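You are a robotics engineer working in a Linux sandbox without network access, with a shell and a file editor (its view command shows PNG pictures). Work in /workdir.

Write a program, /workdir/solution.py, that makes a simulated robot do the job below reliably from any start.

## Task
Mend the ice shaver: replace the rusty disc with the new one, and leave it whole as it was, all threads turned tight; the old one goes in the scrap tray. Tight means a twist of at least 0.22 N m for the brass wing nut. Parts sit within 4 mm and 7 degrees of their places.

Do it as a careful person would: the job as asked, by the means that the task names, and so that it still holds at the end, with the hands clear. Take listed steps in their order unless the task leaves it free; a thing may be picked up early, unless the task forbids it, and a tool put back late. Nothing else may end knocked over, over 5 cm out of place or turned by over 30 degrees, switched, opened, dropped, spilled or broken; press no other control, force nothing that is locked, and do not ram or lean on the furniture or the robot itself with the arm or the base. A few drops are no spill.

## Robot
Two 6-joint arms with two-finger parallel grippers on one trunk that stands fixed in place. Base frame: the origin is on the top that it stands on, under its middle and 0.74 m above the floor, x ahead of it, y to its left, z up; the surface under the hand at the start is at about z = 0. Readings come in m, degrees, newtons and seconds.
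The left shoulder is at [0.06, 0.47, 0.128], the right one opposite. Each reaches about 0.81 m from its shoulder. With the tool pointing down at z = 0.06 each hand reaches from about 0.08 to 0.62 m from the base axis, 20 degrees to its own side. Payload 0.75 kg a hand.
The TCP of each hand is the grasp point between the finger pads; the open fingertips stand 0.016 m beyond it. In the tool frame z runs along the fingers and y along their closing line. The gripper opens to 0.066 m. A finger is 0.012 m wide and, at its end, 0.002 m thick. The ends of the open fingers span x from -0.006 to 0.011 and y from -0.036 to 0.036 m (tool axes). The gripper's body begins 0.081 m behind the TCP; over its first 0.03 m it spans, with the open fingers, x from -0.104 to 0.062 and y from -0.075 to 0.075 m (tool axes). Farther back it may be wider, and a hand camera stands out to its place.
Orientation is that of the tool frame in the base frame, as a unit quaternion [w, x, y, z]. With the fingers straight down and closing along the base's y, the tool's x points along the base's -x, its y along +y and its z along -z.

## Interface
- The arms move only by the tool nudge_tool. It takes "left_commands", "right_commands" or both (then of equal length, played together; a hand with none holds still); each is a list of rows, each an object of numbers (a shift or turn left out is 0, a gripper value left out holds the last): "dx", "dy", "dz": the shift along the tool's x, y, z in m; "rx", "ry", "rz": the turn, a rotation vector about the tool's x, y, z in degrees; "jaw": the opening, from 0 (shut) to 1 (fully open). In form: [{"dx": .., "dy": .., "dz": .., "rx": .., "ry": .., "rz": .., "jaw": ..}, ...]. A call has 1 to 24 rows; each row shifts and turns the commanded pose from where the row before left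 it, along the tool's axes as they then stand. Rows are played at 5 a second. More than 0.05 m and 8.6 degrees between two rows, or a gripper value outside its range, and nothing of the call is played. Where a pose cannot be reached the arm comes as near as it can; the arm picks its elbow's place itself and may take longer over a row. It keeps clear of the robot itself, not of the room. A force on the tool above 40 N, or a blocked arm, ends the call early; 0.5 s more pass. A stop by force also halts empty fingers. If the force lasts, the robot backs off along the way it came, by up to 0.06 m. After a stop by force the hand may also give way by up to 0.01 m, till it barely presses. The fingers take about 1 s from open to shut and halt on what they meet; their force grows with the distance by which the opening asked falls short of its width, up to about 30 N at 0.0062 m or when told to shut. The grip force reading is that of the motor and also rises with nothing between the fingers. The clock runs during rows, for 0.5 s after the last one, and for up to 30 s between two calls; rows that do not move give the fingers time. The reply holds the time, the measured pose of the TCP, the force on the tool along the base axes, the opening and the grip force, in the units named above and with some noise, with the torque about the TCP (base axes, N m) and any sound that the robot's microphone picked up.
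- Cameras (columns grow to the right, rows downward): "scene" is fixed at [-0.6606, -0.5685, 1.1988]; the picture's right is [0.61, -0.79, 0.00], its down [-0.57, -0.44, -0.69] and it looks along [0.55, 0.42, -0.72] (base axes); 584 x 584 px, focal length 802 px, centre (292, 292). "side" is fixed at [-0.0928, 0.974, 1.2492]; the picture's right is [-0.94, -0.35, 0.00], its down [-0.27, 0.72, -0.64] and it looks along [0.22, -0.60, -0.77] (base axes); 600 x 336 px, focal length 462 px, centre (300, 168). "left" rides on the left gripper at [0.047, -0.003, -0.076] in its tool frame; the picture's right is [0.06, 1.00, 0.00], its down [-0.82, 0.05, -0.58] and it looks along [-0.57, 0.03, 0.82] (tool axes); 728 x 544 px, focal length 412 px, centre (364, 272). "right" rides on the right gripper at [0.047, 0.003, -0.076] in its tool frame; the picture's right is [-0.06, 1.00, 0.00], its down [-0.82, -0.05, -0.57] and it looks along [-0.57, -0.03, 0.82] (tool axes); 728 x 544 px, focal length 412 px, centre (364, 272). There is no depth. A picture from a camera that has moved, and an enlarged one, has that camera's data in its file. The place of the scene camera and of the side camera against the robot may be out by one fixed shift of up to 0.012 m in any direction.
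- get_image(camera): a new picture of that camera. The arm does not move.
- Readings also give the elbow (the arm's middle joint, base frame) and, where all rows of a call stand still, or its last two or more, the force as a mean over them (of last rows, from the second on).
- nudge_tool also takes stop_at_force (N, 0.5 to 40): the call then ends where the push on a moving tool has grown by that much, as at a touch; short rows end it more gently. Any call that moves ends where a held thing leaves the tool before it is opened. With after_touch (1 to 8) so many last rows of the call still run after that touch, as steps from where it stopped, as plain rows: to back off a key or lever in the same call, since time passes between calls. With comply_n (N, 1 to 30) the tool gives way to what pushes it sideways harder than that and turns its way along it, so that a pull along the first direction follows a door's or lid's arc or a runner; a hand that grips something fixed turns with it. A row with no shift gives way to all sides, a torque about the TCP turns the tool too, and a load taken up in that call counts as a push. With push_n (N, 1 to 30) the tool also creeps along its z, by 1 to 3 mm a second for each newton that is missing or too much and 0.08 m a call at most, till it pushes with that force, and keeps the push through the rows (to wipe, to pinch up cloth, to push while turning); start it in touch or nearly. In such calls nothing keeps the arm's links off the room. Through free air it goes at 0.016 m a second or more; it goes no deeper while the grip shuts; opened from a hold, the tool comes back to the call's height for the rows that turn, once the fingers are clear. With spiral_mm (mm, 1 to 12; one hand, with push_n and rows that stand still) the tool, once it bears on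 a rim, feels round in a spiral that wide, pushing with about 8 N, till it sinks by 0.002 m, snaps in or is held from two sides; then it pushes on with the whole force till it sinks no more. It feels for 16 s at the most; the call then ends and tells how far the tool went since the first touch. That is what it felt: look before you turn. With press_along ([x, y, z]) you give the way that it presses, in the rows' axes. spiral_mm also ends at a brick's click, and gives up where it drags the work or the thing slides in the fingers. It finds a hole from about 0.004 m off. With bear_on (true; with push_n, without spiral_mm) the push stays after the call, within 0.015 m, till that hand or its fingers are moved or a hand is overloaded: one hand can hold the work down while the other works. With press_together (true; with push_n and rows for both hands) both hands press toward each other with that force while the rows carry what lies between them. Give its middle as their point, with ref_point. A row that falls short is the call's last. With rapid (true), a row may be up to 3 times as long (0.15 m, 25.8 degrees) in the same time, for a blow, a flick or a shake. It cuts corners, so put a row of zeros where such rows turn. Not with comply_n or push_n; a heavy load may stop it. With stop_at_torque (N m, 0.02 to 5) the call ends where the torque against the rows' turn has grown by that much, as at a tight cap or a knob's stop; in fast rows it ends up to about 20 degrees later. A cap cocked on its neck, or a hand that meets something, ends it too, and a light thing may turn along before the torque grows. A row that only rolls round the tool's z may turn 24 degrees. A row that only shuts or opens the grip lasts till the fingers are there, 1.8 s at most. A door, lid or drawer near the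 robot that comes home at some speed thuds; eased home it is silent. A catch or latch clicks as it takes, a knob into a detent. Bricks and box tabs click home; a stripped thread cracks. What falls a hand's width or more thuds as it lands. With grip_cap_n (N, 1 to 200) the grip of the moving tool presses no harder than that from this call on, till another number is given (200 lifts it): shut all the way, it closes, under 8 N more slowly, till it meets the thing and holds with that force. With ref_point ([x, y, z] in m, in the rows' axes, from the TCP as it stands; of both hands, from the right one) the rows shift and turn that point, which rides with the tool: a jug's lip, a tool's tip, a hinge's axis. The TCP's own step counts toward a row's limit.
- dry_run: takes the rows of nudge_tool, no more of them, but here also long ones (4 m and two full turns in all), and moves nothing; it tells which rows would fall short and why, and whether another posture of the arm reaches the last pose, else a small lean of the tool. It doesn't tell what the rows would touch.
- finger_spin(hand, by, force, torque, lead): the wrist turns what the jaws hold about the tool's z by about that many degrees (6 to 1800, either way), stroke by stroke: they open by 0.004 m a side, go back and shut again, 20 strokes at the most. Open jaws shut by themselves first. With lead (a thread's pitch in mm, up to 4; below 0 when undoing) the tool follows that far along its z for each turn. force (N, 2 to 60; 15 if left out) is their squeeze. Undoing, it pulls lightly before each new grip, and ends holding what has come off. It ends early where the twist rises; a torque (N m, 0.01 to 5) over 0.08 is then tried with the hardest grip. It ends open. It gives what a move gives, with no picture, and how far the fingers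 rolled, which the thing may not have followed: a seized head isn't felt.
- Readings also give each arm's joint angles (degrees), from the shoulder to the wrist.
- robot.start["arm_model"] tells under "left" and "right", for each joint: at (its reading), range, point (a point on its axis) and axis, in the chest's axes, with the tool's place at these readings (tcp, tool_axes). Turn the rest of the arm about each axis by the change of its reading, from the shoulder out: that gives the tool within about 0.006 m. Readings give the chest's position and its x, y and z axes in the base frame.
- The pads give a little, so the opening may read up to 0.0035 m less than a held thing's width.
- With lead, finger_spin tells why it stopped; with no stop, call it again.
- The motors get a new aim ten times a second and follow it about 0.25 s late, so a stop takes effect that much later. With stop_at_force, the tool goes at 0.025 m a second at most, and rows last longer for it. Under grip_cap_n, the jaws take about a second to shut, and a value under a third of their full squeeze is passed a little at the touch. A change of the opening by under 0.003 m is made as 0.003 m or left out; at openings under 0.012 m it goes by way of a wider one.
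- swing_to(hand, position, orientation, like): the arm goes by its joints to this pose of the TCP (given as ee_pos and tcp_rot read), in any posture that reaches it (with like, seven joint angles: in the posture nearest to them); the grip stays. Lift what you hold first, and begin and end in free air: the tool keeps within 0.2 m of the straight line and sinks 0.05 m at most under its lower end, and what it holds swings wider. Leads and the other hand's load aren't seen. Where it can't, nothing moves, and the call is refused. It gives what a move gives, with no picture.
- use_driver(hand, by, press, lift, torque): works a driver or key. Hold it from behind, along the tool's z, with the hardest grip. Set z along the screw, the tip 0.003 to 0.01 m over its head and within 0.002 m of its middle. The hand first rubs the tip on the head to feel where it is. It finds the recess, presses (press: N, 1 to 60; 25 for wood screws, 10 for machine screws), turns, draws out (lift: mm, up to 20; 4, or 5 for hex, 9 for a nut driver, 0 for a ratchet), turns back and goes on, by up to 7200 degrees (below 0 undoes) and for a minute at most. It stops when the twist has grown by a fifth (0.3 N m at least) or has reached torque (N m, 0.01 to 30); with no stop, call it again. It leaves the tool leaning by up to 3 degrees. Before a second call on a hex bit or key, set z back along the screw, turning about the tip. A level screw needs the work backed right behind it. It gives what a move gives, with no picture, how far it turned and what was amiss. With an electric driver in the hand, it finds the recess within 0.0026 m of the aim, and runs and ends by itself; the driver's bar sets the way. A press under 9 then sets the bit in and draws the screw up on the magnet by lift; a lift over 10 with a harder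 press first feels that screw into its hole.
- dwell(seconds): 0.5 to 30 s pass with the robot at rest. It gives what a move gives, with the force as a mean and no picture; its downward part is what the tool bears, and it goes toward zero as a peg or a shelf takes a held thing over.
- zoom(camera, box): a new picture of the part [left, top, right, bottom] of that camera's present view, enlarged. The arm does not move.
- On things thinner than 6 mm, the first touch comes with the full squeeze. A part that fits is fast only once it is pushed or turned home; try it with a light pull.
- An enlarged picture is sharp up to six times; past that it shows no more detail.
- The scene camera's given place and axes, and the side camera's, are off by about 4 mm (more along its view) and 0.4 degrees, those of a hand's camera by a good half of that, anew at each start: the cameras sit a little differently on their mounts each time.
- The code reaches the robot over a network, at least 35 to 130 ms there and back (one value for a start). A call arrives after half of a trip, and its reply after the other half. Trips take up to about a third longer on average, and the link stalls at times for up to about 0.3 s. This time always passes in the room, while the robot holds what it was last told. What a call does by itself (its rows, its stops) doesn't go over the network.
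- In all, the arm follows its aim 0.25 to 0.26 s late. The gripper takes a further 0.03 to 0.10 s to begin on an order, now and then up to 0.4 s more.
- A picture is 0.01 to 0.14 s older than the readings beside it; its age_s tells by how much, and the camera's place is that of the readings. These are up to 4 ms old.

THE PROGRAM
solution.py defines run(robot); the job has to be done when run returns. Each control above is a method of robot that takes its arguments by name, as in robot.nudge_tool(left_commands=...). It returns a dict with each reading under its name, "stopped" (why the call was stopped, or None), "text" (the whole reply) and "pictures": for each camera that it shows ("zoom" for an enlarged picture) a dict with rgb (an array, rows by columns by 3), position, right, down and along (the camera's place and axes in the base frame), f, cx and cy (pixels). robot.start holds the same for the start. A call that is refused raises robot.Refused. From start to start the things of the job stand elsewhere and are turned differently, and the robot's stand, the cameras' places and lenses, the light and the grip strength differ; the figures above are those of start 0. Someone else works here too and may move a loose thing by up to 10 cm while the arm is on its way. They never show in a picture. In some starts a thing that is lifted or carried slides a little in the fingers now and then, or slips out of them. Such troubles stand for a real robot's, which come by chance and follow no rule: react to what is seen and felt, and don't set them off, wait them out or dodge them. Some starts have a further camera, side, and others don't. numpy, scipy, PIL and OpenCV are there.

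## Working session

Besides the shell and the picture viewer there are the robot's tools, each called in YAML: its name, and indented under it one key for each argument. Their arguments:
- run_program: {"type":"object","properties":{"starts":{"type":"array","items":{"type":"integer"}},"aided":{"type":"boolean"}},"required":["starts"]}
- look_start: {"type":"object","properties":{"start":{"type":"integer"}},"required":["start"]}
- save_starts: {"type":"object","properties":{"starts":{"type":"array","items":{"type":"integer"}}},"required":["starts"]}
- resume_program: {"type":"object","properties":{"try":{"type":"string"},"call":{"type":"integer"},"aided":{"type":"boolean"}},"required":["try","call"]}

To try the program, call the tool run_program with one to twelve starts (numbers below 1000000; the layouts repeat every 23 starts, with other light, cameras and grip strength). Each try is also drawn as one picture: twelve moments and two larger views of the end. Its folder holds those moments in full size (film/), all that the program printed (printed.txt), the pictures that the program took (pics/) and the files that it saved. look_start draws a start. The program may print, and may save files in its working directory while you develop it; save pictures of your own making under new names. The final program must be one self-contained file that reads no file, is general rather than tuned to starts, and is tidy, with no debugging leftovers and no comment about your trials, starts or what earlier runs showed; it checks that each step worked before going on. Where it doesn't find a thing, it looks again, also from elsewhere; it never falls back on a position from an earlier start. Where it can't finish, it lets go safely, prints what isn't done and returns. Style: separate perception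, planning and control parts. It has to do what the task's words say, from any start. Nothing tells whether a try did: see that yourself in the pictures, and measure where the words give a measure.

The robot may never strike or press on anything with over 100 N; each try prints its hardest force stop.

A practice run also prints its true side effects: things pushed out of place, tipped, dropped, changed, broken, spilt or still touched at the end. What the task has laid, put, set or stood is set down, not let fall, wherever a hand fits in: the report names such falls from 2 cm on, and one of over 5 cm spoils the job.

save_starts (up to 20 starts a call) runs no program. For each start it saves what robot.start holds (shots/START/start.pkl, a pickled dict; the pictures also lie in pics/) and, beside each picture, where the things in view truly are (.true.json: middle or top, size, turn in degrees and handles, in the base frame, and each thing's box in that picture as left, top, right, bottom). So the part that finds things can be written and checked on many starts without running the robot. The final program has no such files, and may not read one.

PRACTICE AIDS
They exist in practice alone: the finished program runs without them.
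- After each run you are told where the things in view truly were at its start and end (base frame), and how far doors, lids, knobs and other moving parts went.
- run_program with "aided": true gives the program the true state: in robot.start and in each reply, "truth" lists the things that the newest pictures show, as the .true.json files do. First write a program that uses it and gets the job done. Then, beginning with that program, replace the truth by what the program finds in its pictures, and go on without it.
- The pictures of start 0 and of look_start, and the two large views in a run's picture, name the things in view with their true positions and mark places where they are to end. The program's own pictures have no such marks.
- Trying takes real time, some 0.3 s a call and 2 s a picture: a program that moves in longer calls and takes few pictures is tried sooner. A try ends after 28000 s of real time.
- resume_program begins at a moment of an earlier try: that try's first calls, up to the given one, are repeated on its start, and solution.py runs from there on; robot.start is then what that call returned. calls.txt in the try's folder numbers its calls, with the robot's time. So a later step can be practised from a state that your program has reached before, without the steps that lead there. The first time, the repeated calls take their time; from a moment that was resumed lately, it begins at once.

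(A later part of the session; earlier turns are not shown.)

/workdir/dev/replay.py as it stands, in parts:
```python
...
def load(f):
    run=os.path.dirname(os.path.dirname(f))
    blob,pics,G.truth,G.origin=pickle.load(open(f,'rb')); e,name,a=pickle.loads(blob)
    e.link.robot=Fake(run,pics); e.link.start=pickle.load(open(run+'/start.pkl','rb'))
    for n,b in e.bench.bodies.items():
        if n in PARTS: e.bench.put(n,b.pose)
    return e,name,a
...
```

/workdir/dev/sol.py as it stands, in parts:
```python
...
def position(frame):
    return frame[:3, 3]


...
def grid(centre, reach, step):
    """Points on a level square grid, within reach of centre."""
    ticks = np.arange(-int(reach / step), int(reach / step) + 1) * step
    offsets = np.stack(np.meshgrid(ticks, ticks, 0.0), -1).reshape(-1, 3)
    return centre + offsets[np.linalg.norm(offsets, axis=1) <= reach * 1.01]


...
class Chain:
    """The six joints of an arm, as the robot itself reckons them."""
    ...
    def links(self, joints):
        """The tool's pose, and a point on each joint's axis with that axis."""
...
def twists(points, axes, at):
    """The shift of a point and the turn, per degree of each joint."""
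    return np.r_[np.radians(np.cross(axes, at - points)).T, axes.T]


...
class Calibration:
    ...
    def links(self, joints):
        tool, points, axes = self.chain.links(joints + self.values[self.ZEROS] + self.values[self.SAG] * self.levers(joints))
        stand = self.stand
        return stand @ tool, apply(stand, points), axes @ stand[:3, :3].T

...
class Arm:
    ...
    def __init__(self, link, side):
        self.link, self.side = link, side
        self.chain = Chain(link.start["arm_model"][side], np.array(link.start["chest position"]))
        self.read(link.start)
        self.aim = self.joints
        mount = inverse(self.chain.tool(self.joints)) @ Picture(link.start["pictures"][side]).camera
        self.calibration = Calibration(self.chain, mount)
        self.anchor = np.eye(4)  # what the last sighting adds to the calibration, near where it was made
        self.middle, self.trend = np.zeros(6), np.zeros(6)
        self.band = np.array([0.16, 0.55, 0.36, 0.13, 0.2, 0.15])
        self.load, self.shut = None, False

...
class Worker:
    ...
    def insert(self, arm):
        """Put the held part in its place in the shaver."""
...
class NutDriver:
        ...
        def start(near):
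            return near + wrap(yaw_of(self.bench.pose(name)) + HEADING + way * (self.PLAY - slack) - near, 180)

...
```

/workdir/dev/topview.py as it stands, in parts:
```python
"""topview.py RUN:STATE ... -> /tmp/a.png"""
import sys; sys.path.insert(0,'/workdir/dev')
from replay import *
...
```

```bash
cd /workdir; ./lg 034_start206 105 141 200; cat > dev/tr.py <<'E'
import sys,glob,numpy as np
np.set_printoptions(precision=2,suppress=True,linewidth=220,floatmode='fixed',sign=' ')
d=glob.glob('/workdir/runs/'+sys.argv[1]+'*')[0]; a,b=int(sys.argv[2]),int(sys.argv[3])
for l in open(d+'/trace.txt'):
    p=l.split(); n=int(p[0])
    if a<=n<=b:
        v=np.array(p[4:-1],float); a0,a1,j0,j1,m,bd=v[:36].reshape(6,6); F=v[36:39]
        print(n,p[3],'dAim',(a1-a0)[:5],'dJ',(j1-j0)[:5],'aim-j',(a1-j1)[:5],'mid',m[1:3],'band',bd[1:3],'F',np.round(F,1))
E
python3 dev/tr.py 034_start206 124 163
```

```text
  [ 108   211] travel l (92.5 189.6 78.9 h-90.0 t0.5) 4 calls miss [ 0.1 -0.1 -0.3  0.1  0.0 -0.0] 0.1s
  [ 109   211] check_load l hand wheel True (92.5 193.1 50.5 y-0.2 t0.2) true(93 193 50 y0 t0) err(-0.4 0.2 -1.3 y-0) grip (-0.1 -3.5 28.8 h-89.8 t0.6) | wheel 0.97/509 0.2s
  [ 111   214] settle 1 [-0.7  0.1 -0.2  0.2 -0.1  0.1]
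  [ 116   219] feel_to False (93.7 188.8 28.5 h-89.9 t0.8) F[-0.7  3.1 22.0] lagz [ 0.5  0.9  0.2 -1.4 -3.5] Fz [  4.6   4.3   4.0  11.1  22.0] xy [-1.2  0.8]
  [ 119   222] locate l hand wheel True (94.4 192.9 -0.0 y0.1 t0.3) true(94 192 0 y0 t0) err(0.4 0.8 -1.8 y0) | wheel 0.87/452 0.1s
== 4 take off the right wing nut (call 119, 207 s real)
  [ 124   233] travel l (-0.6 -77.3 211.9 h-90.0 t0.2) 4 calls miss [-2.2  0.5  4.9 -0.6  0.2 -0.4] 0.1s
  [ 126   233] measure l right wing nut  (-0.2 -77.8 162.6 y-0.2 t0.5) true(0 -78 162 y0 t0) err(-0.1 0.2 0.8 y-0) dT [ 0.2 -0.6 -1.3  0.2 -0.0 -0.1] dW [ 0.2 -0.1 -0.4] | frame 0.87/469 bar 0.95/232 
  [ 127   235] settle 1 [ 0.4 -0.3  1.3 -0.1  0.1  0.1]
  [ 130   237] feel_to True (1.0 -77.8 183.4 h-90.1 t0.5) F[  3.3 -20.9   4.6] lagz [ 0.9  1.0  0.8] Fz [ 6.6  5.8  4.6] xy [-1.1  0.0]
  [ 140   246] settle 10 [ 0.2  0.2 -2.6  0.2 -0.0 -0.0]
  [ 141   247] jaws 16.0 (-0.3 -77.8 183.5 h-90.1 t0.6) F[ 0.2  2.6 -0.2]
124 1 dAim [-0.87 -3.33  6.32  0.37 -4.30] dJ [-0.58 -1.77  5.45  0.15 -3.86] aim-j [-0.71 -1.80  1.23  0.94 -0.89] mid [-0.61  0.66] band [ 0.58  0.47] F [  2.80 -21.60   6.60]
127 1 dAim [ 0.20 -0.56  0.63  0.54 -0.46] dJ [-0.02 -0.87  1.27  0.67 -0.89] aim-j [-0.49 -1.49  0.60  0.81 -0.45] mid [-1.13  0.74] band [ 0.58  0.47] F [  3.50 -21.60   6.40]
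128 1 dAim [-0.30 -0.47  2.37  0.12 -2.02] dJ [-0.21 -0.45  2.41  0.19 -2.05] aim-j [-0.59 -1.51  0.56  0.74 -0.42] mid [-1.00  0.37] band [ 0.58  0.47] F [  3.10 -20.70   6.60]
129 1 dAim [ 0.49 -0.30  1.96 -0.17 -1.66] dJ [ 0.25 -0.20  1.81  0.00 -1.60] aim-j [-0.34 -1.61  0.71  0.57 -0.49] mid [-1.00  0.37] band [ 0.58  0.47] F [  2.50 -20.70   5.80]
130 1 dAim [-0.48 -0.23  1.83 -0.00 -1.61] dJ [-0.23 -0.13  1.64 -0.09 -1.44] aim-j [-0.59 -1.70  0.90  0.66 -0.66] mid [-1.00  0.37] band [ 0.58  0.47] F [  3.30 -20.90   4.60]
131 1 dAim [ 0.48  0.05  0.30  0.10 -0.24] dJ [ 0.26 -0.32  0.85  0.03 -0.56] aim-j [-0.37 -1.32  0.35  0.74 -0.34] mid [-1.00  0.37] band [ 0.58  0.47] F [  3.20 -20.30   4.80]
132 1 dAim [-0.52  1.27 -1.19  0.03  0.55] dJ [-0.17 -0.07 -0.19  0.07  0.10] aim-j [-0.72  0.02 -0.65  0.69  0.11] mid [-0.85  0.08] band [ 0.58  0.47] F [-1.60 10.00 -5.10]
133 1 dAim [ 0.20  0.00  0.65  0.07 -0.69] dJ [ 0.02  0.03 -0.07 -0.02 -0.32] aim-j [-0.54 -0.01  0.07  0.79 -0.25] mid [-0.75 -0.01] band [ 0.64  0.52] F [ 0.90 -4.30  3.60]
134 1 dAim [ 0.03 -0.71  0.76 -0.07 -0.14] dJ [-0.02 -0.03  0.69  0.01 -0.21] aim-j [-0.49 -0.69  0.14  0.71 -0.19] mid [-0.69 -0.01] band [ 0.64  0.52] F [  1.70 -13.60   3.60]
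135 1 dAim [-0.02  0.85 -1.47  0.06  0.89] dJ [ 0.03  0.00 -0.67  0.20  0.59] aim-j [-0.54  0.16 -0.66  0.57  0.11] mid [-0.69 -0.14] band [ 0.64  0.45] F [-1.30 12.20 -5.60]
136 1 dAim [-0.26  0.07  0.52  0.05 -0.52] dJ [-0.19 -0.04  0.03  0.06 -0.18] aim-j [-0.62  0.26 -0.17  0.55 -0.23] mid [-0.56 -0.17] band [ 0.64  0.46] F [ 0.50 -7.70  4.50]
137 1 dAim [ 0.51  0.04  0.59 -0.12 -0.12] dJ [ 0.22  0.10  0.07 -0.15 -0.09] aim-j [-0.33  0.20  0.35  0.58 -0.27] mid [-0.45 -0.17] band [ 0.64  0.46] F [ 0.20  4.60  1.40]
138 1 dAim [-0.43 -0.64  0.05  0.05  0.16] dJ [-0.22 -0.03  0.23 -0.02 -0.02] aim-j [-0.54 -0.41  0.18  0.64 -0.09] mid [-0.44 -0.15] band [ 0.64  0.47] F [-0.90  0.50 -1.70]
139 1 dAim [ 0.40  0.76 -1.26  0.03  0.42] dJ [ 0.25  0.07 -0.74 -0.03  0.39] aim-j [-0.40  0.29 -0.34  0.70 -0.06] mid [-0.44 -0.24] band [ 0.64  0.47] F [-1.00 15.60 -5.80]
140 1 dAim [-0.32 -1.39  1.30 -0.16 -0.72] dJ [-0.04  0.03 -0.01 -0.13  0.07] aim-j [-0.68 -1.12  0.97  0.67 -0.84] mid [-0.38 -0.11] band [ 0.64  0.40] F [  1.20 -12.10   3.30]
141 2 dAim [ 0.18  0.71 -0.84  0.05  0.52] dJ [-0.02 -0.04  0.30  0.04 -0.21] aim-j [-0.48 -0.38 -0.17  0.67 -0.12] mid [-0.42  0.13] band [ 0.66  0.54] F [ 0.20  2.60 -0.20]
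142 6 dAim [ 0.00  0.00  0.00  0.00  0.00] dJ [ 0.10  0.06 -0.18 -0.05  0.06] aim-j [-0.58 -0.44  0.01  0.72 -0.17] mid [-0.42  0.13] band [ 0.66  0.54] F [  1.30 -12.40   4.90]
143 2 dAim [ 0.08  0.02  0.12 -0.00 -0.15] dJ [-0.01 -0.06  0.10  0.05 -0.26] aim-j [-0.49 -0.36  0.03  0.67 -0.07] mid [-0.42  0.13] band [ 0.66  0.54] F [ 1.50 -8.90  2.30]
144 9 dAim [ 0.00  0.00  0.00  0.00  0.00] dJ [-0.01  0.02 -0.18 -0.05  0.16] aim-j [-0.48 -0.38  0.21  0.72 -0.23] mid [-0.42  0.13] band [ 0.66  0.54] F [ 1.30 -2.40  1.90]
147 1 dAim [ 0.37  0.67  1.02 -0.70 -0.54] dJ [ 0.42  0.21  0.46 -0.69 -0.31] aim-j [-0.53  0.08  0.77  0.71 -0.46] mid [-0.42  0.13] band [ 0.66  0.54] F [ 0.30 -1.40  4.50]
148 1 dAim [-0.30 -1.36  0.10  0.05  0.57] dJ [-0.15  0.00  0.06 -0.02  0.30] aim-j [-0.68 -1.28  0.82  0.78 -0.18] mid [-0.47  0.20] band [ 0.62  0.54] F [  0.40 -11.40   1.80]
149 1 dAim [ 0.12  0.78 -1.38 -0.01  0.26] dJ [-0.04 -0.03 -0.48 -0.02  0.19] aim-j [-0.52 -0.47 -0.08  0.79 -0.11] mid [-0.54  0.25] band [ 0.66  0.54] F [-3.20 11.60 -5.80]
150 1 dAim [ 0.12 -0.89  1.49 -0.02 -0.87] dJ [-0.00 -0.01  0.79  0.04 -0.49] aim-j [-0.39 -1.36  0.62  0.73 -0.50] mid [-0.54  0.32] band [ 0.66  0.49] F [  2.90 -19.10   5.00]
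151 1 dAim [-0.11  1.51 -1.49  0.04  0.95] dJ [-0.04  0.03 -0.73  0.22  0.39] aim-j [-0.46  0.12 -0.15  0.55  0.06] mid [-0.63  0.25] band [ 0.66  0.46] F [-2.10 15.50 -6.30]
152 1 dAim [-0.08 -1.59  1.39  0.20 -0.89] dJ [-0.01  0.08 -0.13 -0.04  0.13] aim-j [-0.53 -1.54  1.37  0.79 -0.96] mid [-0.60  0.27] band [ 0.68  0.44] F [ 1.00 -4.10 -0.50]
153 1 dAim [ 0.01 -0.08  0.26 -0.03 -0.15] dJ [ 0.03 -0.02  0.11 -0.05 -0.01] aim-j [-0.55 -1.61  1.52  0.81 -1.10] mid [-0.69  0.50] band [ 0.73  0.57] F [  2.20 -15.50   4.40]
154 2 dAim [ 0.01  0.80 -0.75 -0.05  0.47] dJ [ 0.01 -0.07  0.55  0.06 -0.49] aim-j [-0.55 -0.73  0.22  0.71 -0.14] mid [-0.80  0.77] band [ 0.73  0.57] F [  1.50 -14.00   5.60]
155 9 dAim [ 0.00  0.00  0.00  0.00  0.00] dJ [-0.09 -0.03 -0.13  0.01  0.19] aim-j [-0.46 -0.71  0.35  0.70 -0.33] mid [-0.80  0.77] band [ 0.73  0.57] F [ 1.40 -7.10  1.60]
156 2 dAim [-0.08 -0.09  0.42  0.06 -0.30] dJ [ 0.03 -0.09  0.63  0.00 -0.56] aim-j [-0.57 -0.71  0.14  0.77 -0.06] mid [-0.80  0.77] band [ 0.73  0.57] F [  2.30 -13.80   4.80]
157 9 dAim [ 0.00  0.00  0.00  0.00  0.00] dJ [-0.08 -0.02 -0.05  0.10  0.18] aim-j [-0.50 -0.70  0.19  0.66 -0.24] mid [-0.80  0.77] band [ 0.73  0.57] F [ 1.80 -8.90  2.70]
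158 1 dAim [ 0.22  0.75 -0.85 -0.16  0.59] dJ [-0.02  0.04 -0.58 -0.03  0.48] aim-j [-0.25  0.02 -0.08  0.53 -0.13] mid [-0.80  0.77] band [ 0.73  0.57] F [-1.80 15.00 -5.10]
159 1 dAim [ 0.07  0.05 -0.15 -0.01  0.09] dJ [ 0.12 -0.01  0.00  0.00  0.01] aim-j [-0.31  0.08 -0.23  0.51 -0.05] mid [-0.77  0.67] band [ 0.75  0.63] F [ 1.20 -7.30  4.30]
160 2 dAim [-0.13 -0.79  0.74  0.11 -0.43] dJ [-0.14 -0.09  0.77 -0.08 -0.64] aim-j [-0.30 -0.62 -0.27  0.71  0.17] mid [-0.71  0.51] band [ 0.75  0.63] F [ 0.50 -7.80  0.30]
161 9 dAim [ 0.00  0.00  0.00  0.00  0.00] dJ [ 0.21  0.05 -0.20  0.11 -0.28] aim-j [-0.50 -0.67 -0.07  0.60  0.45] mid [-0.71  0.51] band [ 0.75  0.63] F [  0.70 -12.00  -0.50]
162 2 dAim [ 0.06 -0.04  0.58  0.02 -0.92] dJ [ 0.03 -0.09  0.36  0.11 -0.29] aim-j [-0.47 -0.62  0.14  0.51 -0.19] mid [-0.71  0.51] band [ 0.75  0.63] F [  1.80 -13.10   4.50]
163 9 dAim [ 3.53 -0.82  1.18  0.87  4.89] dJ [ 3.06 -1.44  1.33  1.38  4.71] aim-j [ 0.00  0.00  0.00  0.00  0.00] mid [ 0.00  0.00] band [ 0.75  0.63] F [-1.20  8.50 -2.50]
```

```bash
cd /workdir; cat > dev/sink.py <<'E'
import sys,glob,re,numpy as np
np.set_printoptions(precision=1,suppress=True,linewidth=220)
for d in sorted(glob.glob('/workdir/runs/'+sys.argv[1]+'*')):
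    zs=[];zo=[];st=[]
    for l in open(d+'/log.txt'):
        m=re.search(r'\] roll (-?\d+) \((\S+) (\S+) (\S+) .* w (\S+) ',l)
        if m and abs(int(m[1]))>60: (zo if float(m[5])>40 else zs).append(float(m[4]))
        m=re.search(r'\] settle (\d+) ',l)
        if m: st.append(int(m[1]))
    st=np.array(st)
    print(d[-8:],'closed',np.percentile(zs,[0,10,50,100]),'open',np.percentile(zo,[0,10,50,100]),'settle mean %.1f n10 %d of %d'%(st.mean(),(st>=10).sum(),len(st)))
E
python3 dev/sink.py 034; python3 dev/tr.py 034_start204 816 824;  python3 dev/tr.py 034_start204 1024 1030; python3 dev/tr.py 034_start204 1082 1088
```

```text
start202 closed [180.9 182.5 185.4 188.4] open [180.9 182.8 184.8 188.9] settle mean 3.0 n10 1 of 91
start203 closed [181.8 182.4 184.9 189.7] open [181.5 182.2 185.1 190. ] settle mean 2.4 n10 3 of 89
start204 closed [182.2 182.9 185.6 189.5] open [181.3 183.3 185.6 192.9] settle mean 2.8 n10 5 of 99
start205 closed [181.3 182.8 185.3 190.1] open [181.  182.9 184.9 189.8] settle mean 3.3 n10 4 of 79
start206 closed [179.7 182.2 185.6 188.3] open [179.6 182.4 185.6 188.9] settle mean 3.7 n10 10 of 99
start207 closed [181.6 183.  185.1 188.9] open [181.9 183.2 185.3 188.7] settle mean 2.4 n10 2 of 85
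start208 closed [180.4 183.1 185.6 189.2] open [180.7 183.6 185.8 189.8] settle mean 2.8 n10 1 of 80
start209 closed [182.2 182.7 185.1 188.4] open [181.8 182.7 185.4 189.2] settle mean 2.2 n10 1 of 89
start210 closed [181.1 182.9 185.6 189.4] open [181.3 182.9 185.8 189.8] settle mean 3.0 n10 4 of 87
start211 closed [181.4 183.2 185.4 188.6] open [181.1 183.2 185.4 190.2] settle mean 2.6 n10 5 of 81
start212 closed [181.5 182.8 185.2 188.4] open [181.6 183.  185.1 187.8] settle mean 2.0 n10 0 of 41
start213 closed [181.6 183.3 185.8 189.2] open [181.9 183.6 185.6 189. ] settle mean 2.3 n10 1 of 87
816 1 dAim [ 0.32  0.75 -0.85  0.11 -0.15] dJ [ 0.01 -0.08 -0.11 -0.01  0.08] aim-j [-0.55  0.58 -1.22  0.13 -0.06] mid [ 0.54 -0.86] band [ 0.71  0.34] F [-0.20  4.40 -4.50]
817 1 dAim [ 0.06 -0.01  0.35 -0.09 -0.22] dJ [-0.02 -0.01  0.03  0.02 -0.22] aim-j [-0.47  0.58 -0.89  0.02 -0.05] mid [ 0.54 -0.87] band [ 0.71  0.35] F [ 0.70 -0.20 -0.70]
818 1 dAim [ 0.08 -0.08  0.44 -0.02  0.10] dJ [ 0.02  0.02  0.26  0.01 -0.12] aim-j [-0.41  0.48 -0.71 -0.01  0.16] mid [ 0.54 -0.87] band [ 0.71  0.35] F [ 1.40 -6.90  3.50]
819 1 dAim [ 0.04  0.06 -0.80  0.04  0.28] dJ [ 0.19  0.02 -0.23 -0.04  0.31] aim-j [-0.55  0.52 -1.28  0.07  0.13] mid [ 0.54 -0.94] band [ 0.71  0.31] F [ 0.60  4.50 -5.80]
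820 1 dAim [-0.39  0.02 -0.05  0.09 -0.33] dJ [-0.06 -0.02 -0.11  0.11  0.00] aim-j [-0.88  0.57 -1.22  0.05 -0.20] mid [ 0.54 -0.95] band [ 0.71  0.32] F [-1.40  3.80 -2.70]
821 1 dAim [-0.07 -0.83  0.99 -0.05 -0.47] dJ [-0.05 -0.28  0.37 -0.00 -0.66] aim-j [-0.89  0.02 -0.59  0.01 -0.02] mid [ 0.54 -0.92] band [ 0.71  0.32] F [  0.80 -10.40   3.30]
822 1 dAim [ 0.17  1.45  0.24  0.00 -0.27] dJ [-0.02  0.07  0.45 -0.11 -0.52] aim-j [-0.70  1.40 -0.81  0.12  0.23] mid [ 0.54 -0.92] band [ 0.71  0.32] F [ 0.70 -1.10  4.70]
823 1 dAim [-0.00  0.03 -0.08  0.10  0.06] dJ [ 0.03  0.14  0.00  0.01  0.02] aim-j [-0.73  1.29 -0.89  0.22  0.27] mid [ 0.54 -0.92] band [ 0.71  0.32] F [-0.30  4.50 -0.10]
824 1 dAim [ 0.85 -1.31  1.14 -0.09 -0.41] dJ [ 0.12 -0.02  0.26  0.13 -0.13] aim-j [ 0.00  0.00  0.00  0.00  0.00] mid [ 0.00  0.00] band [ 0.71  0.32] F [-0.30 -1.60 -0.20]
1024 1 dAim [ 0.24 -0.01 -0.90 -0.09  0.51] dJ [ 0.01 -0.04 -1.02 -0.02  0.92] aim-j [ 0.42 -1.66  1.04 -0.11 -1.13] mid [-0.88  0.56] band [ 0.76  0.39] F [ 0.10  2.30 -4.30]
1025 1 dAim [ 0.05 -0.12  1.09 -0.01 -0.66] dJ [ 0.17 -0.03  1.25 -0.02 -0.99] aim-j [ 0.29 -1.75  0.88 -0.10 -0.80] mid [-0.89  0.86] band [ 0.76  0.21] F [  3.30 -21.50   5.00]
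1026 1 dAim [-0.48  1.66 -0.78 -0.03  0.46] dJ [-0.14 -0.11 -0.21 -0.02  0.20] aim-j [-0.04  0.02  0.31 -0.11 -0.53] mid [-0.95  0.79] band [ 0.76  0.17] F [-1.80  8.90 -2.10]
1027 1 dAim [ 0.45 -0.01  0.04 -0.02 -0.18] dJ [ 0.05  0.11  0.00  0.01 -0.00] aim-j [ 0.36 -0.11  0.34 -0.14 -0.71] mid [-0.88  0.68] band [ 0.80  0.24] F [-1.80 13.10 -2.60]
1028 1 dAim [-0.25 -0.80  0.82  0.25 -0.42] dJ [ 0.01  0.01 -0.28 -0.00  0.23] aim-j [ 0.10 -0.92  1.44  0.10 -1.36] mid [-0.90  0.62] band [ 0.80  0.24] F [-2.70 15.20 -6.10]
1029 1 dAim [-0.00 -0.86  0.37  0.00 -0.32] dJ [ 0.01 -0.00  0.68 -0.02 -0.81] aim-j [ 0.09 -1.77  1.14  0.12 -0.87] mid [-0.90  0.62] band [ 0.80  0.24] F [  1.50 -12.10   2.40]
1030 1 dAim [ 0.00  1.74 -0.95 -0.03  0.90] dJ [ 0.09 -0.03  0.19  0.09  0.03] aim-j [ 0.00  0.00  0.00  0.00  0.00] mid [ 0.00  0.00] band [ 0.80  0.24] F [-1.30 13.70 -5.90]
1082 1 dAim [-0.00  0.15 -0.72  0.00  0.58] dJ [ 0.02  0.02 -0.84  0.00  0.78] aim-j [ 0.14  0.64 -0.39 -0.29  0.31] mid [-0.41  0.37] band [ 0.82  0.31] F [-2.00 15.20 -6.40]
1083 1 dAim [-0.00  0.10 -0.20  0.00  0.09] dJ [ 0.00 -0.01 -0.01  0.00  0.00] aim-j [ 0.14  0.75 -0.59 -0.29  0.40] mid [-0.27  0.10] band [ 0.82  0.31] F [-1.70 15.50 -5.50]
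1084 1 dAim [ 0.00  0.11 -0.21  0.00  0.10] dJ [-0.01  0.24 -0.52 -0.02  0.23] aim-j [ 0.15  0.62 -0.29 -0.27  0.27] mid [-0.15 -0.13] band [ 0.82  0.31] F [-2.50 17.00 -5.60]
1085 1 dAim [-0.29 -1.77  1.09  0.39 -0.89] dJ [-0.06 -0.01 -0.16  0.17 -0.08] aim-j [-0.08 -1.15  0.97 -0.05 -0.54] mid [-0.18 -0.04] band [ 0.82  0.31] F [  1.80 -17.30   5.10]
1086 1 dAim [ 0.22 -0.06  0.37 -0.21 -0.32] dJ [-0.01 -0.01  0.12  0.03 -0.30] aim-j [ 0.15 -1.19  1.23 -0.29 -0.55] mid [-0.18 -0.04] band [ 0.82  0.31] F [  1.50 -15.90   5.00]
1087 1 dAim [-0.00 -0.05  0.37  0.00 -0.31] dJ [-0.00 -0.06  0.94 -0.01 -0.62] aim-j [ 0.14 -1.18  0.66 -0.28 -0.24] mid [-0.18 -0.04] band [ 0.82  0.31] F [  2.50 -20.00   4.70]
1088 1 dAim [-0.07  1.15 -0.49  0.36  0.29] dJ [ 0.07 -0.04  0.17  0.08  0.05] aim-j [ 0.00  0.00  0.00  0.00  0.00] mid [ 0.00  0.00] band [ 0.82  0.31] F [-0.20  2.70 -1.70]
```

```bash
cd /workdir; for f in runs/0*/log.txt; do grep -A1 'STOPPED.*passed its limit' $f | grep -v '^--' | paste - - | sed -E 's/STOPPED stopped in row ([0-9]+).*limit at ([0-9]+) N.*\t *\[[ 0-9]*\]/row \1 \2N/' | cut -c1-150 | sed "s|^|$(basename $(dirname $f))|"; done | tail -40; ./lg 034_start204 850 900 220 | grep -v travel | tail -22
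```

```text
034_start204  [ 824  1029] row 1 40N feel_to FAIL (-1.0 78.1 189.5 h44.9 t0.1) F[-0.3 -1.6 -0.2] lagz [-1.2  0.1 -0.4 -0.7] Fz [ 3.3  4.7 -0.1 -0.2] xy [ 1.0 -0.0
034_start204  [1030  1281] row 1 40N feel_to FAIL (-0.8 -77.9 190.4 h45.1 t0.0) F[-1.3 13.7 -5.9] lagz [-2.9 -0.8 -1.6] Fz [-6.1  2.4 -5.9] xy [ 1.1  0.2]
034_start204  [1088  1352] row 1 40N feel_to FAIL (-0.6 -78.2 191.0 h44.6 t0.1) F[-0.2  2.7 -1.7] lagz [-2.4 -3.3 -0.4 -1.3] Fz [ 5.1  5.0  4.7 -1.7] xy [ 0.9  0.
034_start206  [ 163   279] row 9 60N roll -183 (-34.5 -60.2 184.8 h-118.5 t4.6) tw -0.05 lag 0.00 w 52.6 F[-1.2  8.5 -2.5]
034_start212  [ 491   689] row 1 42N settle 9 [-0.4  1.2 -5.0  1.0  0.3 -0.0]
  [ 852  1067] locate l left wing nut True (63.0 216.6 0.4 y-11.4 t0.2) true(63 217 0 y-12 t0) err(0.0 -0.4 -0.4 y1) | lnut 0.99/94 0.2s
  [ 853  1068] settle 1 [ 0.2  0.4 -0.2  0.1 -0.2  0.1]
  [ 857  1071] feel_to True (62.4 216.6 22.2 h-101.3 t0.2) F[-0.3 -0.5  5.4] lagz [ 0.4 -0.5 -0.4 -0.3] Fz [ 4.3  4.8  5.1  5.4] xy [ 0.5 -0.0]
  [ 861  1074] settle 4 [-0.1  0.3  0.1  0.1 -0.1 -0.0]
  [ 862  1076] jaws 15.9 (63.2 216.2 19.9 h-101.3 t0.1) F[ 1.5 -1.7  0.0]
  [ 864  1077] check_load l left wing nut True (62.8 215.6 50.2 y-13.2 t0.7) true(63 216 49 y-12 t0) err(-0.4 -0.5 0.4 y-1) grip (-0.1 -0.3 19.4 h-88.5 t0.5) | lnut 0.98/124 0.2s
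  [ 871  1093] measure l left wing nut  (0.5 78.1 189.7 y133.3 t0.8) true(1 78 189 y134 t1) err(-0.5 0.2 -0.1 y-1) grip (-0.2 -0.0 19.7 h-88.4 t0.9) dT [ 0.0  0.1 -0.4 -0.0 -0.1  0.0] dW [ 0.0 -0.1 -0.1] | frame 0.88/442
  [ 873  1096] settle 2 [ 0.4  0.3  0.5 -0.2  0.1  0.1]
  [ 875  1096] measure l left wing nut  (-0.3 77.7 174.4 y133.7 t0.6) true(0 77 174 y134 t0) err(-0.3 0.8 -0.4 y-0) grip (-0.2 -0.1 19.7 h-88.8 t0.9) dT [ 0.0 -0.1  0.2  0.0 -0.0 -0.0] dW [-0.0  0.1  0.1] | frame 0.89/44
  [ 878  1098] settle 3 [ 0.1  0.3 -0.5 -0.1  0.2  0.1]
  [ 885  1104] feel_to False (0.2 78.3 188.7 h45.1 t0.2) F[-0.4  0.4 16.0] lagz [ 1.1 -0.3  0.2  0.2 -1.1 -2.5 -4.0] Fz [  2.2   2.1   4.3   4.1  10.8  11.8  16.0] xy [ 0.1 -0.1]
  [ 886  1106] roll -180 (-0.1 78.2 188.0 h-134.2 t0.4) tw 0.01 lag 0.89 w 15.9 F[ 0.2 -0.9 12.8]
  [ 889  1108] yields False (-0.1 78.2 188.2 h-134.3 t0.3) F[  1.2  -2.0 -14.8]
  [ 891  1112] roll 160 (0.4 78.6 188.3 h25.7 t0.4) tw -0.00 lag -0.02 w 52.9 F[ 0.0  1.8 -1.3]
  [ 893  1112] measure l left wing nut  (-0.5 78.7 168.3 y-44.4 t1.4) true(0 78 168 y-45 t0) err(-0.3 0.5 0.5 y1) dT [-0.2 -0.1  0.2  0.0 -0.0  0.0] dW [ 0.0  0.1 -0.0] | frame 0.89/440 bar 0.91/349 spind 0.84/77 drum 0.
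  [ 894  1113] settle 1 [-0.0 -0.2  0.3  0.0  0.2  0.0]
  [ 895  1115] jaws 14.8 (-0.2 78.3 187.6 h26.6 t0.2) F[-0.5  0.4  0.0]
  [ 896  1117] roll -162 (-0.4 78.1 187.1 h-134.3 t0.2) tw 0.06 lag 0.75 w 14.8 F[ 1.2 -3.9 -0.2]
  [ 898  1121] roll 183 (-0.2 78.1 187.3 h48.6 t0.2) tw -0.00 lag -0.22 w 52.9 F[ 0.6 -4.3  2.1]
  [ 899  1122] jaws 14.8 (-0.4 78.2 187.4 h48.8 t0.2) F[-0.1 -0.1 -0.4]
  [ 900  1125] roll -184 (-0.2 78.3 186.8 h-134.7 t0.1) tw 0.06 lag 0.46 w 14.8 F[-2.0  6.7 -0.3]
```

```bash
cd /workdir; for s in 202 203 205 206 207 208 209 210 211 213; do grep -B2 -A3 -E 'feel_to (True|False) \(-?[0-9.]+ -?7[0-9.]+ 1[89][0-9.]+ h4[45]' runs/034_start$s/log.txt | grep -E 'feel_to.* h4[45]|roll -180|yields' | cut -c14-190 | sed "s/^/$s/"; done | head -60
```

```text
202] feel_to False (-1.3 77.1 189.3 h44.8 t0.6) F[-2.2  5.9 15.5] lagz [ 0.1  2.0  0.8  0.6 -0.9 -2.4 -3.8] Fz [  2.5   3.8   0.3   7.9   4.4  13.9  15.5] xy [ 0.9  0.3]
202] roll -180 (1.1 79.3 188.0 h-133.9 t0.2) tw 0.08 lag 1.38 w 14.7 F[  0.2   4.2  16.8]
202] yields False (1.0 79.3 188.2 h-134.1 t0.2) F[  1.8  -0.3 -13.2]
202] feel_to False (-1.5 -78.5 187.8 h44.8 t0.2) F[  1.0 -12.4   9.4] lagz [ 1.9 -1.1  0.6 -0.4 -1.8 -3.2] Fz [ 4.4 -4.4  1.9  5.1  3.4  9.4] xy [ 1.4  0.5]
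202] roll -180 (1.2 -76.4 187.2 h-134.5 t0.2) tw 0.04 lag 0.62 w 14.7 F[ 0.3 -6.0  5.5]
202] yields False (1.2 -76.4 187.3 h-134.6 t0.1) F[  0.1   1.1 -19.3]
203] feel_to False (-1.4 77.1 188.1 h44.4 t0.3) F[-2.9  3.8 16.5] lagz [-0.7 -0.8  0.2  0.1 -1.3 -2.7 -3.9] Fz [  2.0   4.2   2.8   5.7   6.9  11.0  16.5] xy [ 1.1  0.4]
203] roll -180 (1.9 80.1 186.2 h-134.5 t0.3) tw 0.01 lag 0.26 w 14.6 F[-1.0  5.2 12.2]
203] yields False (1.7 80.1 186.3 h-134.6 t0.3) F[ -0.5  -1.1 -18.5]
203] feel_to False (-0.2 -78.3 190.1 h45.0 t0.1) F[ 1.5 -4.5 11.3] lagz [-1.4 -2.0 -0.8  0.2 -1.3 -2.7 -4.1] Fz [  3.2   4.2   4.3   0.9   4.8   7.5  11.3] xy [-0.1  0.1]
203] roll -180 (0.9 -77.2 189.7 h-134.0 t0.3) tw 0.04 lag 0.70 w 15.8 F[ 0.0  0.2  8.8]
203] yields False (0.8 -77.1 189.7 h-134.1 t0.3) F[ -0.9   9.7 -15.9]
205] feel_to False (-0.4 77.5 187.2 h45.2 t0.4) F[  0.2   0.2  15.3] lagz [ 1.7  0.5  1.3 -0.1 -1.4 -2.7] Fz [ 3.3 -0.1  1.0 -4.0 12.0 15.3] xy [-0.2  0.2]
205] roll -180 (0.6 78.6 186.4 h-134.0 t0.0) tw -0.00 lag 0.73 w 16.0 F[  0.4   5.0  11.0]
205] yields False (0.6 78.7 186.3 h-134.2 t0.1) F[ -0.6  -2.6 -16.4]
205] feel_to False (-0.2 -77.8 187.6 h45.0 t0.4) F[ 0.6 -1.5  9.6] lagz [ 0.1 -0.6  0.9 -0.6 -2.1 -3.5] Fz [-1.7  4.1  3.1  6.5 10.8  9.6] xy [ 0.1 -0.2]
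205] roll -180 (-0.2 -77.8 187.1 h-134.5 t0.2) tw 0.08 lag 0.53 w 16.0 F[-0.7  3.3  7.6]
205] yields False (-0.1 -78.0 187.1 h-134.7 t0.4) F[ -1.3  15.9 -12.1]
206] feel_to False (-1.3 77.7 187.8 h44.9 t0.4) F[-0.2 -2.4 15.7] lagz [ 1.8  1.1  0.8 -0.7 -0.9 -2.3 -3.8] Fz [ 3.9 -5.6  4.1  7.4 11.9 13.3 15.7] xy [ 1.0 -0.1]
206] roll -180 (0.3 79.2 187.3 h-134.0 t0.4) tw 0.06 lag 0.96 w 14.8 F[  0.0   4.2  13.1]
206] yields False (0.4 79.3 187.5 h-134.0 t0.4) F[  1.1  -5.4 -12.1]
206] feel_to False (0.7 -76.7 188.7 h45.0 t0.4) F[ 1.9 -9.8 17.7] lagz [-0.4  0.4 -0.7 -1.5 -2.8 -1.3 -2.6 -2.7 -4.2 -5.5] Fz [-3.7  2.4  4.2  5.5  5.1  6.1  5.3  2.8 10.5 17.7] xy
206] roll -180 (-1.0 -78.1 188.0 h-134.6 t1.0) tw 0.02 lag 0.53 w 16.0 F[-2.1  6.3  3.7]
206] yields False (-0.7 -78.2 188.2 h-134.7 t0.5) F[  2.7 -14.0 -14.6]
207] feel_to False (-0.5 77.8 188.0 h44.9 t0.5) F[  0.1   1.1  15.2] lagz [-0.2  2.3 -0.4  0.6 -0.8 -2.1] Fz [  3.5   3.3   0.2  11.5   4.7  15.2] xy [ 0.2 -0.3]
207] roll -180 (-0.2 78.5 187.4 h-134.6 t0.4) tw 0.02 lag -0.08 w 15.9 F[-0.9  1.9 10.4]
207] yields False (-0.2 78.5 187.6 h-134.7 t0.5) F[  1.4  -6.7 -16.3]
207] feel_to False (0.6 -77.3 188.0 h45.1 t0.1) F[ 1.5 -6.6 14.2] lagz [-0.2 -1.1  0.4 -1.1 -2.4] Fz [  4.9   4.5   7.5   9.1  14.2] xy [-0.0  0.0]
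207] roll -180 (-0.5 -78.7 187.6 h-134.5 t0.4) tw 0.04 lag 0.41 w 15.9 F[ 0.7 -8.0 12.1]
207] yields False (-0.5 -78.6 187.7 h-134.6 t0.4) F[ -1.4  10.5 -15.1]
208] feel_to False (-0.9 77.6 189.8 h45.0 t0.1) F[-0.2 -0.1 14.7] lagz [-0.3 -0.1 -0.1 -0.6 -0.9 -2.3 -3.7] Fz [  3.6   3.7   4.1   3.4   4.5   6.4  14.7] xy [ 0.7  0.2]
208] roll -180 (0.3 78.8 189.1 h-134.0 t0.1) tw 0.06 lag 1.59 w 15.8 F[-0.9  2.4  9.2]
208] yields False (0.3 78.9 189.2 h-134.2 t0.1) F[ -1.6  -0.3 -21.8]
208] feel_to False (0.5 -77.1 188.2 h45.0 t0.5) F[-0.1 -7.5 15.2] lagz [-0.9  0.1  0.3 -0.8 -1.3 -2.7 -4.1] Fz [  4.4   4.1   4.0   4.5   9.4  10.0  15.2] xy [-0.5 -0.3]
208] roll -180 (-0.1 -77.7 187.5 h-134.4 t0.7) tw 0.02 lag 0.90 w 15.8 F[ 0.1  2.5  5.1]
208] yields False (-0.1 -77.6 187.4 h-134.5 t0.7) F[ -1.6  10.9 -14.6]
209] feel_to False (-0.3 78.4 188.5 h44.9 t0.3) F[ 0.8 -1.3 15.9] lagz [ 0.4  0.9 -0.6  0.3 -1.0 -2.3 -3.8] Fz [  4.7   0.3   2.3   5.6   9.1  13.0  15.9] xy [ 0.4 -0.3]
209] roll -180 (-0.3 78.1 187.7 h-134.1 t0.6) tw 0.02 lag 1.56 w 15.9 F[-0.6 -2.3 14.3]
209] yields False (-0.4 78.1 187.8 h-134.2 t0.5) F[ -1.0   0.1 -17.0]
209] feel_to False (-0.4 -78.2 187.3 h45.0 t0.3) F[ 0.4 -4.5 14.2] lagz [-0.6  0.1  0.7 -0.6 -1.1 -2.6 -4.0 -5.4] Fz [-0.6  4.4  4.5 -1.3  9.8 10.2 13.0 14.2] xy [-0.1 -0.2]
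209] roll -180 (0.3 -77.4 186.7 h-134.1 t0.5) tw 0.06 lag 1.56 w 15.9 F[-0.2  7.4  6.9]
209] yields False (0.2 -77.4 186.8 h-134.3 t0.4) F[ -1.4  11.0 -14.6]
210] feel_to False (-1.2 77.4 190.1 h44.9 t0.1) F[-2.4  1.4 14.2] lagz [-0.9 -0.6 -0.7 -2.1 -1.2 -2.6] Fz [  3.8   3.9   3.7   3.0   7.2  14.2] xy [ 1.2  0.2]
210] roll -180 (0.4 79.1 189.4 h-134.2 t0.3) tw 0.04 lag 0.99 w 14.8 F[-0.2  2.6 12.1]
210] yields False (0.4 79.1 189.6 h-134.3 t0.3) F[  0.1  -0.8 -18.1]
210] feel_to False (-0.6 -78.2 187.1 h44.9 t0.1) F[ 2.1 -5.4 14.6] lagz [-2.5 -2.5 -2.1 -1.2 -1.6 -2.6 -4.0] Fz [-4.7  4.9  4.1  5.2  9.6 13.4 14.6] xy [ 0.1 -0.4]
210] roll -180 (0.9 -77.0 186.5 h-134.3 t0.0) tw 0.08 lag 0.42 w 14.8 F[-1.4  8.0  3.0]
210] yields False (0.9 -76.9 186.7 h-134.4 t0.1) F[ -2.8  11.7 -16.1]
211] feel_to False (0.6 79.1 187.9 h45.2 t0.2) F[  0.0   4.0  16.2] lagz [ 1.4  0.5 -0.7  0.3 -1.1 -2.5 -3.9] Fz [  1.0   0.1   3.0   2.8   8.2  13.0  16.2] xy [-0.4 -0.7]
211] roll -180 (-0.9 78.0 187.1 h-134.5 t0.4) tw 0.05 lag 1.19 w 15.5 F[-1.2  4.7 12.2]
211] yields False (-0.9 78.0 187.2 h-134.7 t0.4) F[ -0.4   0.7 -19.3]
211] feel_to False (-1.8 -79.1 188.3 h44.6 t0.4) F[-0.4 -3.6 14.7] lagz [-1.5 -0.6 -1.6 -2.8 -3.1 -2.9 -4.3 -5.6] Fz [-4.0  1.4  3.4 -0.9  3.6  4.6 10.0 14.7] xy [ 1.2  0.6]
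211] roll -180 (1.9 -75.9 187.3 h-134.1 t0.1) tw 0.06 lag 0.55 w 14.8 F[-0.3 12.7  3.4]
211] yields False (1.9 -75.9 187.3 h-134.1 t0.1) F[ -1.0  10.9 -16.2]
213] feel_to False (-0.9 77.8 187.8 h44.9 t0.3) F[-0.3  5.3 10.2] lagz [-0.3  0.9  1.4  0.1 -1.3 -2.6] Fz [ 5.0  2.5  4.0 -1.6  8.8 10.2] xy [ 0.0 -0.5]
213] roll -180 (0.8 79.4 187.0 h-134.1 t0.2) tw 0.07 lag 0.98 w 15.8 F[  0.4   3.2  14.4]
213] yields False (0.7 79.4 187.2 h-134.3 t0.3) F[  0.1  -6.6 -13.1]
213] feel_to False (-0.3 -78.2 188.8 h45.0 t0.3) F[-0.1 -5.6 13.7] lagz [-0.3 -0.5  0.7 -0.7 -2.0 -3.3] Fz [-1.4  3.8  5.3  8.8 11.8 13.7] xy [-0.0 -0.2]
213] roll -180 (0.3 -77.4 188.3 h-134.3 t0.1) tw 0.08 lag 0.99 w 15.8 F[-0.4  3.6  7.1]
213] yields False (0.2 -77.4 188.3 h-134.6 t0.1) F[ -1.1   8.1 -14.1]
```

```bash
cd /workdir; cat src/15_chain.py; cat > dev/tq.py <<'E'
import sys,glob,pickle,numpy as np
sys.path.insert(0,'/workdir/dev')
import sol
from sol import *
import matplotlib; matplotlib.use('Agg'); import matplotlib.pyplot as plt
fig,ax=plt.subplots(4,2,figsize=(18,13))
for k,(run,a,b) in enumerate([('034_start206',124,260),('034_start204',1010,1140)]):
    d=glob.glob('/workdir/runs/'+run+'*')[0]; st=pickle.load(open(d+'/start.pkl','rb'))
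    ch=Chain(st['arm_model']['left'],np.array(st['chest position']))
    R=[]
    for l in open(d+'/trace.txt'):
        p=l.split(); n=int(p[0])
        if a<=n<=b and p[2]=='l':
            v=np.array(p[4:-1],float); a0,a1,j0,j1,m,bd=v[:36].reshape(6,6); W=v[36:42]
            tool,pts,axes=ch.links(j1); M=twists(pts,axes,position(tool))
            tau=np.degrees(M[:3].T@W[:3])+M[3:].T@W[3:]
            R.append(np.r_[n,int(p[3]),a1-j1,tau,j1-j0,m])
    R=np.array(R)
    for i,j in enumerate((1,2)):
        A=ax[2*k+i]
        A[0].plot(R[:,0],R[:,2+j],'.-',label='aim-j'); A[0].plot(R[:,0],-R[:,8+j]*(0.25 if j==1 else .25),'.-',label='tau/4'); A[0].plot(R[:,0],R[:,20+j],'-',label='mid');A[0].bar(R[:,0],R[:,14+j].clip(-1,1),color='0.8'); A[0].legend(); A[0].grid(); A[0].set_ylim(-2.2,2.2)
        A[1].scatter(R[:,2+j],-R[:,8+j],c=R[:,0]); A[1].grid()
plt.tight_layout(); plt.savefig('/tmp/a.png',dpi=95)
E
python3 dev/tq.py
```

```text
class Chain:
    """The six joints of an arm, as the robot itself reckons them."""

    JOINTS = [0, 1, 3, 4, 5, 6]

    def __init__(self, model, chest):
        self.rest = np.array(model["at"])[self.JOINTS]
        self.limits = np.array(model["range"])[self.JOINTS].T + [[4], [-4]]
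        self.points = np.array(model["point"])[self.JOINTS] + chest
        self.axes = unit(np.array(model["axis"])[self.JOINTS])
        self.tip = pose(model["tcp"] + chest, Rotation.from_matrix(np.transpose(model["tool_axes"])).as_matrix())

    def links(self, joints):
        """The tool's pose, and a point on each joint's axis with that axis."""
        frame, points, axes = np.eye(4), [], []
        for point, axis, angle in zip(self.points, self.axes, joints - self.rest):
            points.append(apply(frame, point))
            axes.append(frame[:3, :3] @ axis)
            frame = frame @ motion(np.r_[0, 0, 0, axis * angle], point)
        return frame @ self.tip, np.array(points), np.array(axes)

    def tool(self, joints):
        return self.links(joints)[0]


WEIGHTS = np.repeat([1 / MM, 1.0], 3)


def twists(points, axes, at):
    """The shift of a point and the turn, per degree of each joint."""
    return np.r_[np.radians(np.cross(axes, at - points)).T, axes.T]


def solve_joints(links, goal, joints, limits=(-np.inf, np.inf)):
    """The joint angles near the given ones that reach goal; at a limit, the lean gives way."""
    for _ in range(20):
        tool, points, axes = links(joints)
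        matrix, miss = WEIGHTS[:, None] * twists(points, axes, tool[:3, 3]), WEIGHTS * difference(goal, tool)
        free = np.ones(6, bool)
        for _ in range(2):
            step = np.linalg.solve(matrix.T @ matrix * np.outer(free, free) + 1e-3 * np.eye(6), free * (matrix.T @ miss))
            free &= ~((joints <= limits[0]) & (step < 0) | (joints >= limits[1]) & (step > 0))
        joints = np.clip(joints + step / max(1, np.abs(step).max() / 25), *limits)
        if np.abs(step).max() < 0.02:
            break
    return jointsTraceback (most recent call last):
  File "/workdir/dev/tq.py", line 5, in <module>
    import matplotlib; matplotlib.use('Agg'); import matplotlib.pyplot as plt
    ^^^^^^^^^^^^^^^^^
ModuleNotFoundError: No module named 'matplotlib'
```

```bash
cd /workdir; cat > dev/tq.py <<'E'
import sys,glob,pickle,numpy as np,cv2
sys.path.insert(0,'/workdir/dev')
import sol
from sol import *
def load(run,a=0,b=9999):
    d=glob.glob('/workdir/runs/'+run+'*')[0]; st=pickle.load(open(d+'/start.pkl','rb'))
    ch=Chain(st['arm_model']['left'],np.array(st['chest position']))
    R=[]
    for l in open(d+'/trace.txt'):
        p=l.split(); n=int(p[0])
        if a<=n<=b and p[2]=='l':
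            v=np.array(p[4:-1],float); a0,a1,j0,j1,m,bd=v[:36].reshape(6,6); W=v[36:42]
            tool,pts,axes=ch.links(j1); M=twists(pts,axes,position(tool))
            tau=np.degrees(M[:3].T@W[:3])+M[3:].T@W[3:]
            R.append(np.r_[n,int(p[3]),a1-j1,-tau,j1-j0,m,float(p[1]),a1-a0,j1])
    return np.array(R)
if __name__=='__main__':
    im=np.full((1000,1800,3),255,np.uint8)
    for k,(run,a,b) in enumerate([('034_start206',124,260),('034_start204',1010,1140)]):
        R=load(run,a,b)
        for i,j in enumerate((1,2)):
            y0=125+250*(2*k+i); X=lambda n:((n-a)/(b-a)*1780+10).astype(int); Y=lambda v:(y0-v*55).astype(int)
            for g in(-2,-1,0,1,2): cv2.line(im,(0,y0-55*g),(1800,y0-55*g),(220,)*3 if g else (120,)*3)
            for x,y in zip(X(R[:,0]),Y(R[:,14+j].clip(-1,1))): cv2.line(im,(int(x),y0),(int(x),int(y)),(200,200,200),5)
            for v,c in((R[:,2+j],(255,0,0)),(R[:,8+j]/4,(0,0,255)),(R[:,20+j],(0,160,0))):
                P=np.c_[X(R[:,0]),Y(v)].astype(np.int32); cv2.polylines(im,[P],False,c,1,cv2.LINE_AA)
                for p in P: cv2.circle(im,tuple(map(int,p)),2,c,-1)
    cv2.imwrite('/tmp/a.png',im)
E
python3 dev/tq.py
```

```text
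(no output)
```

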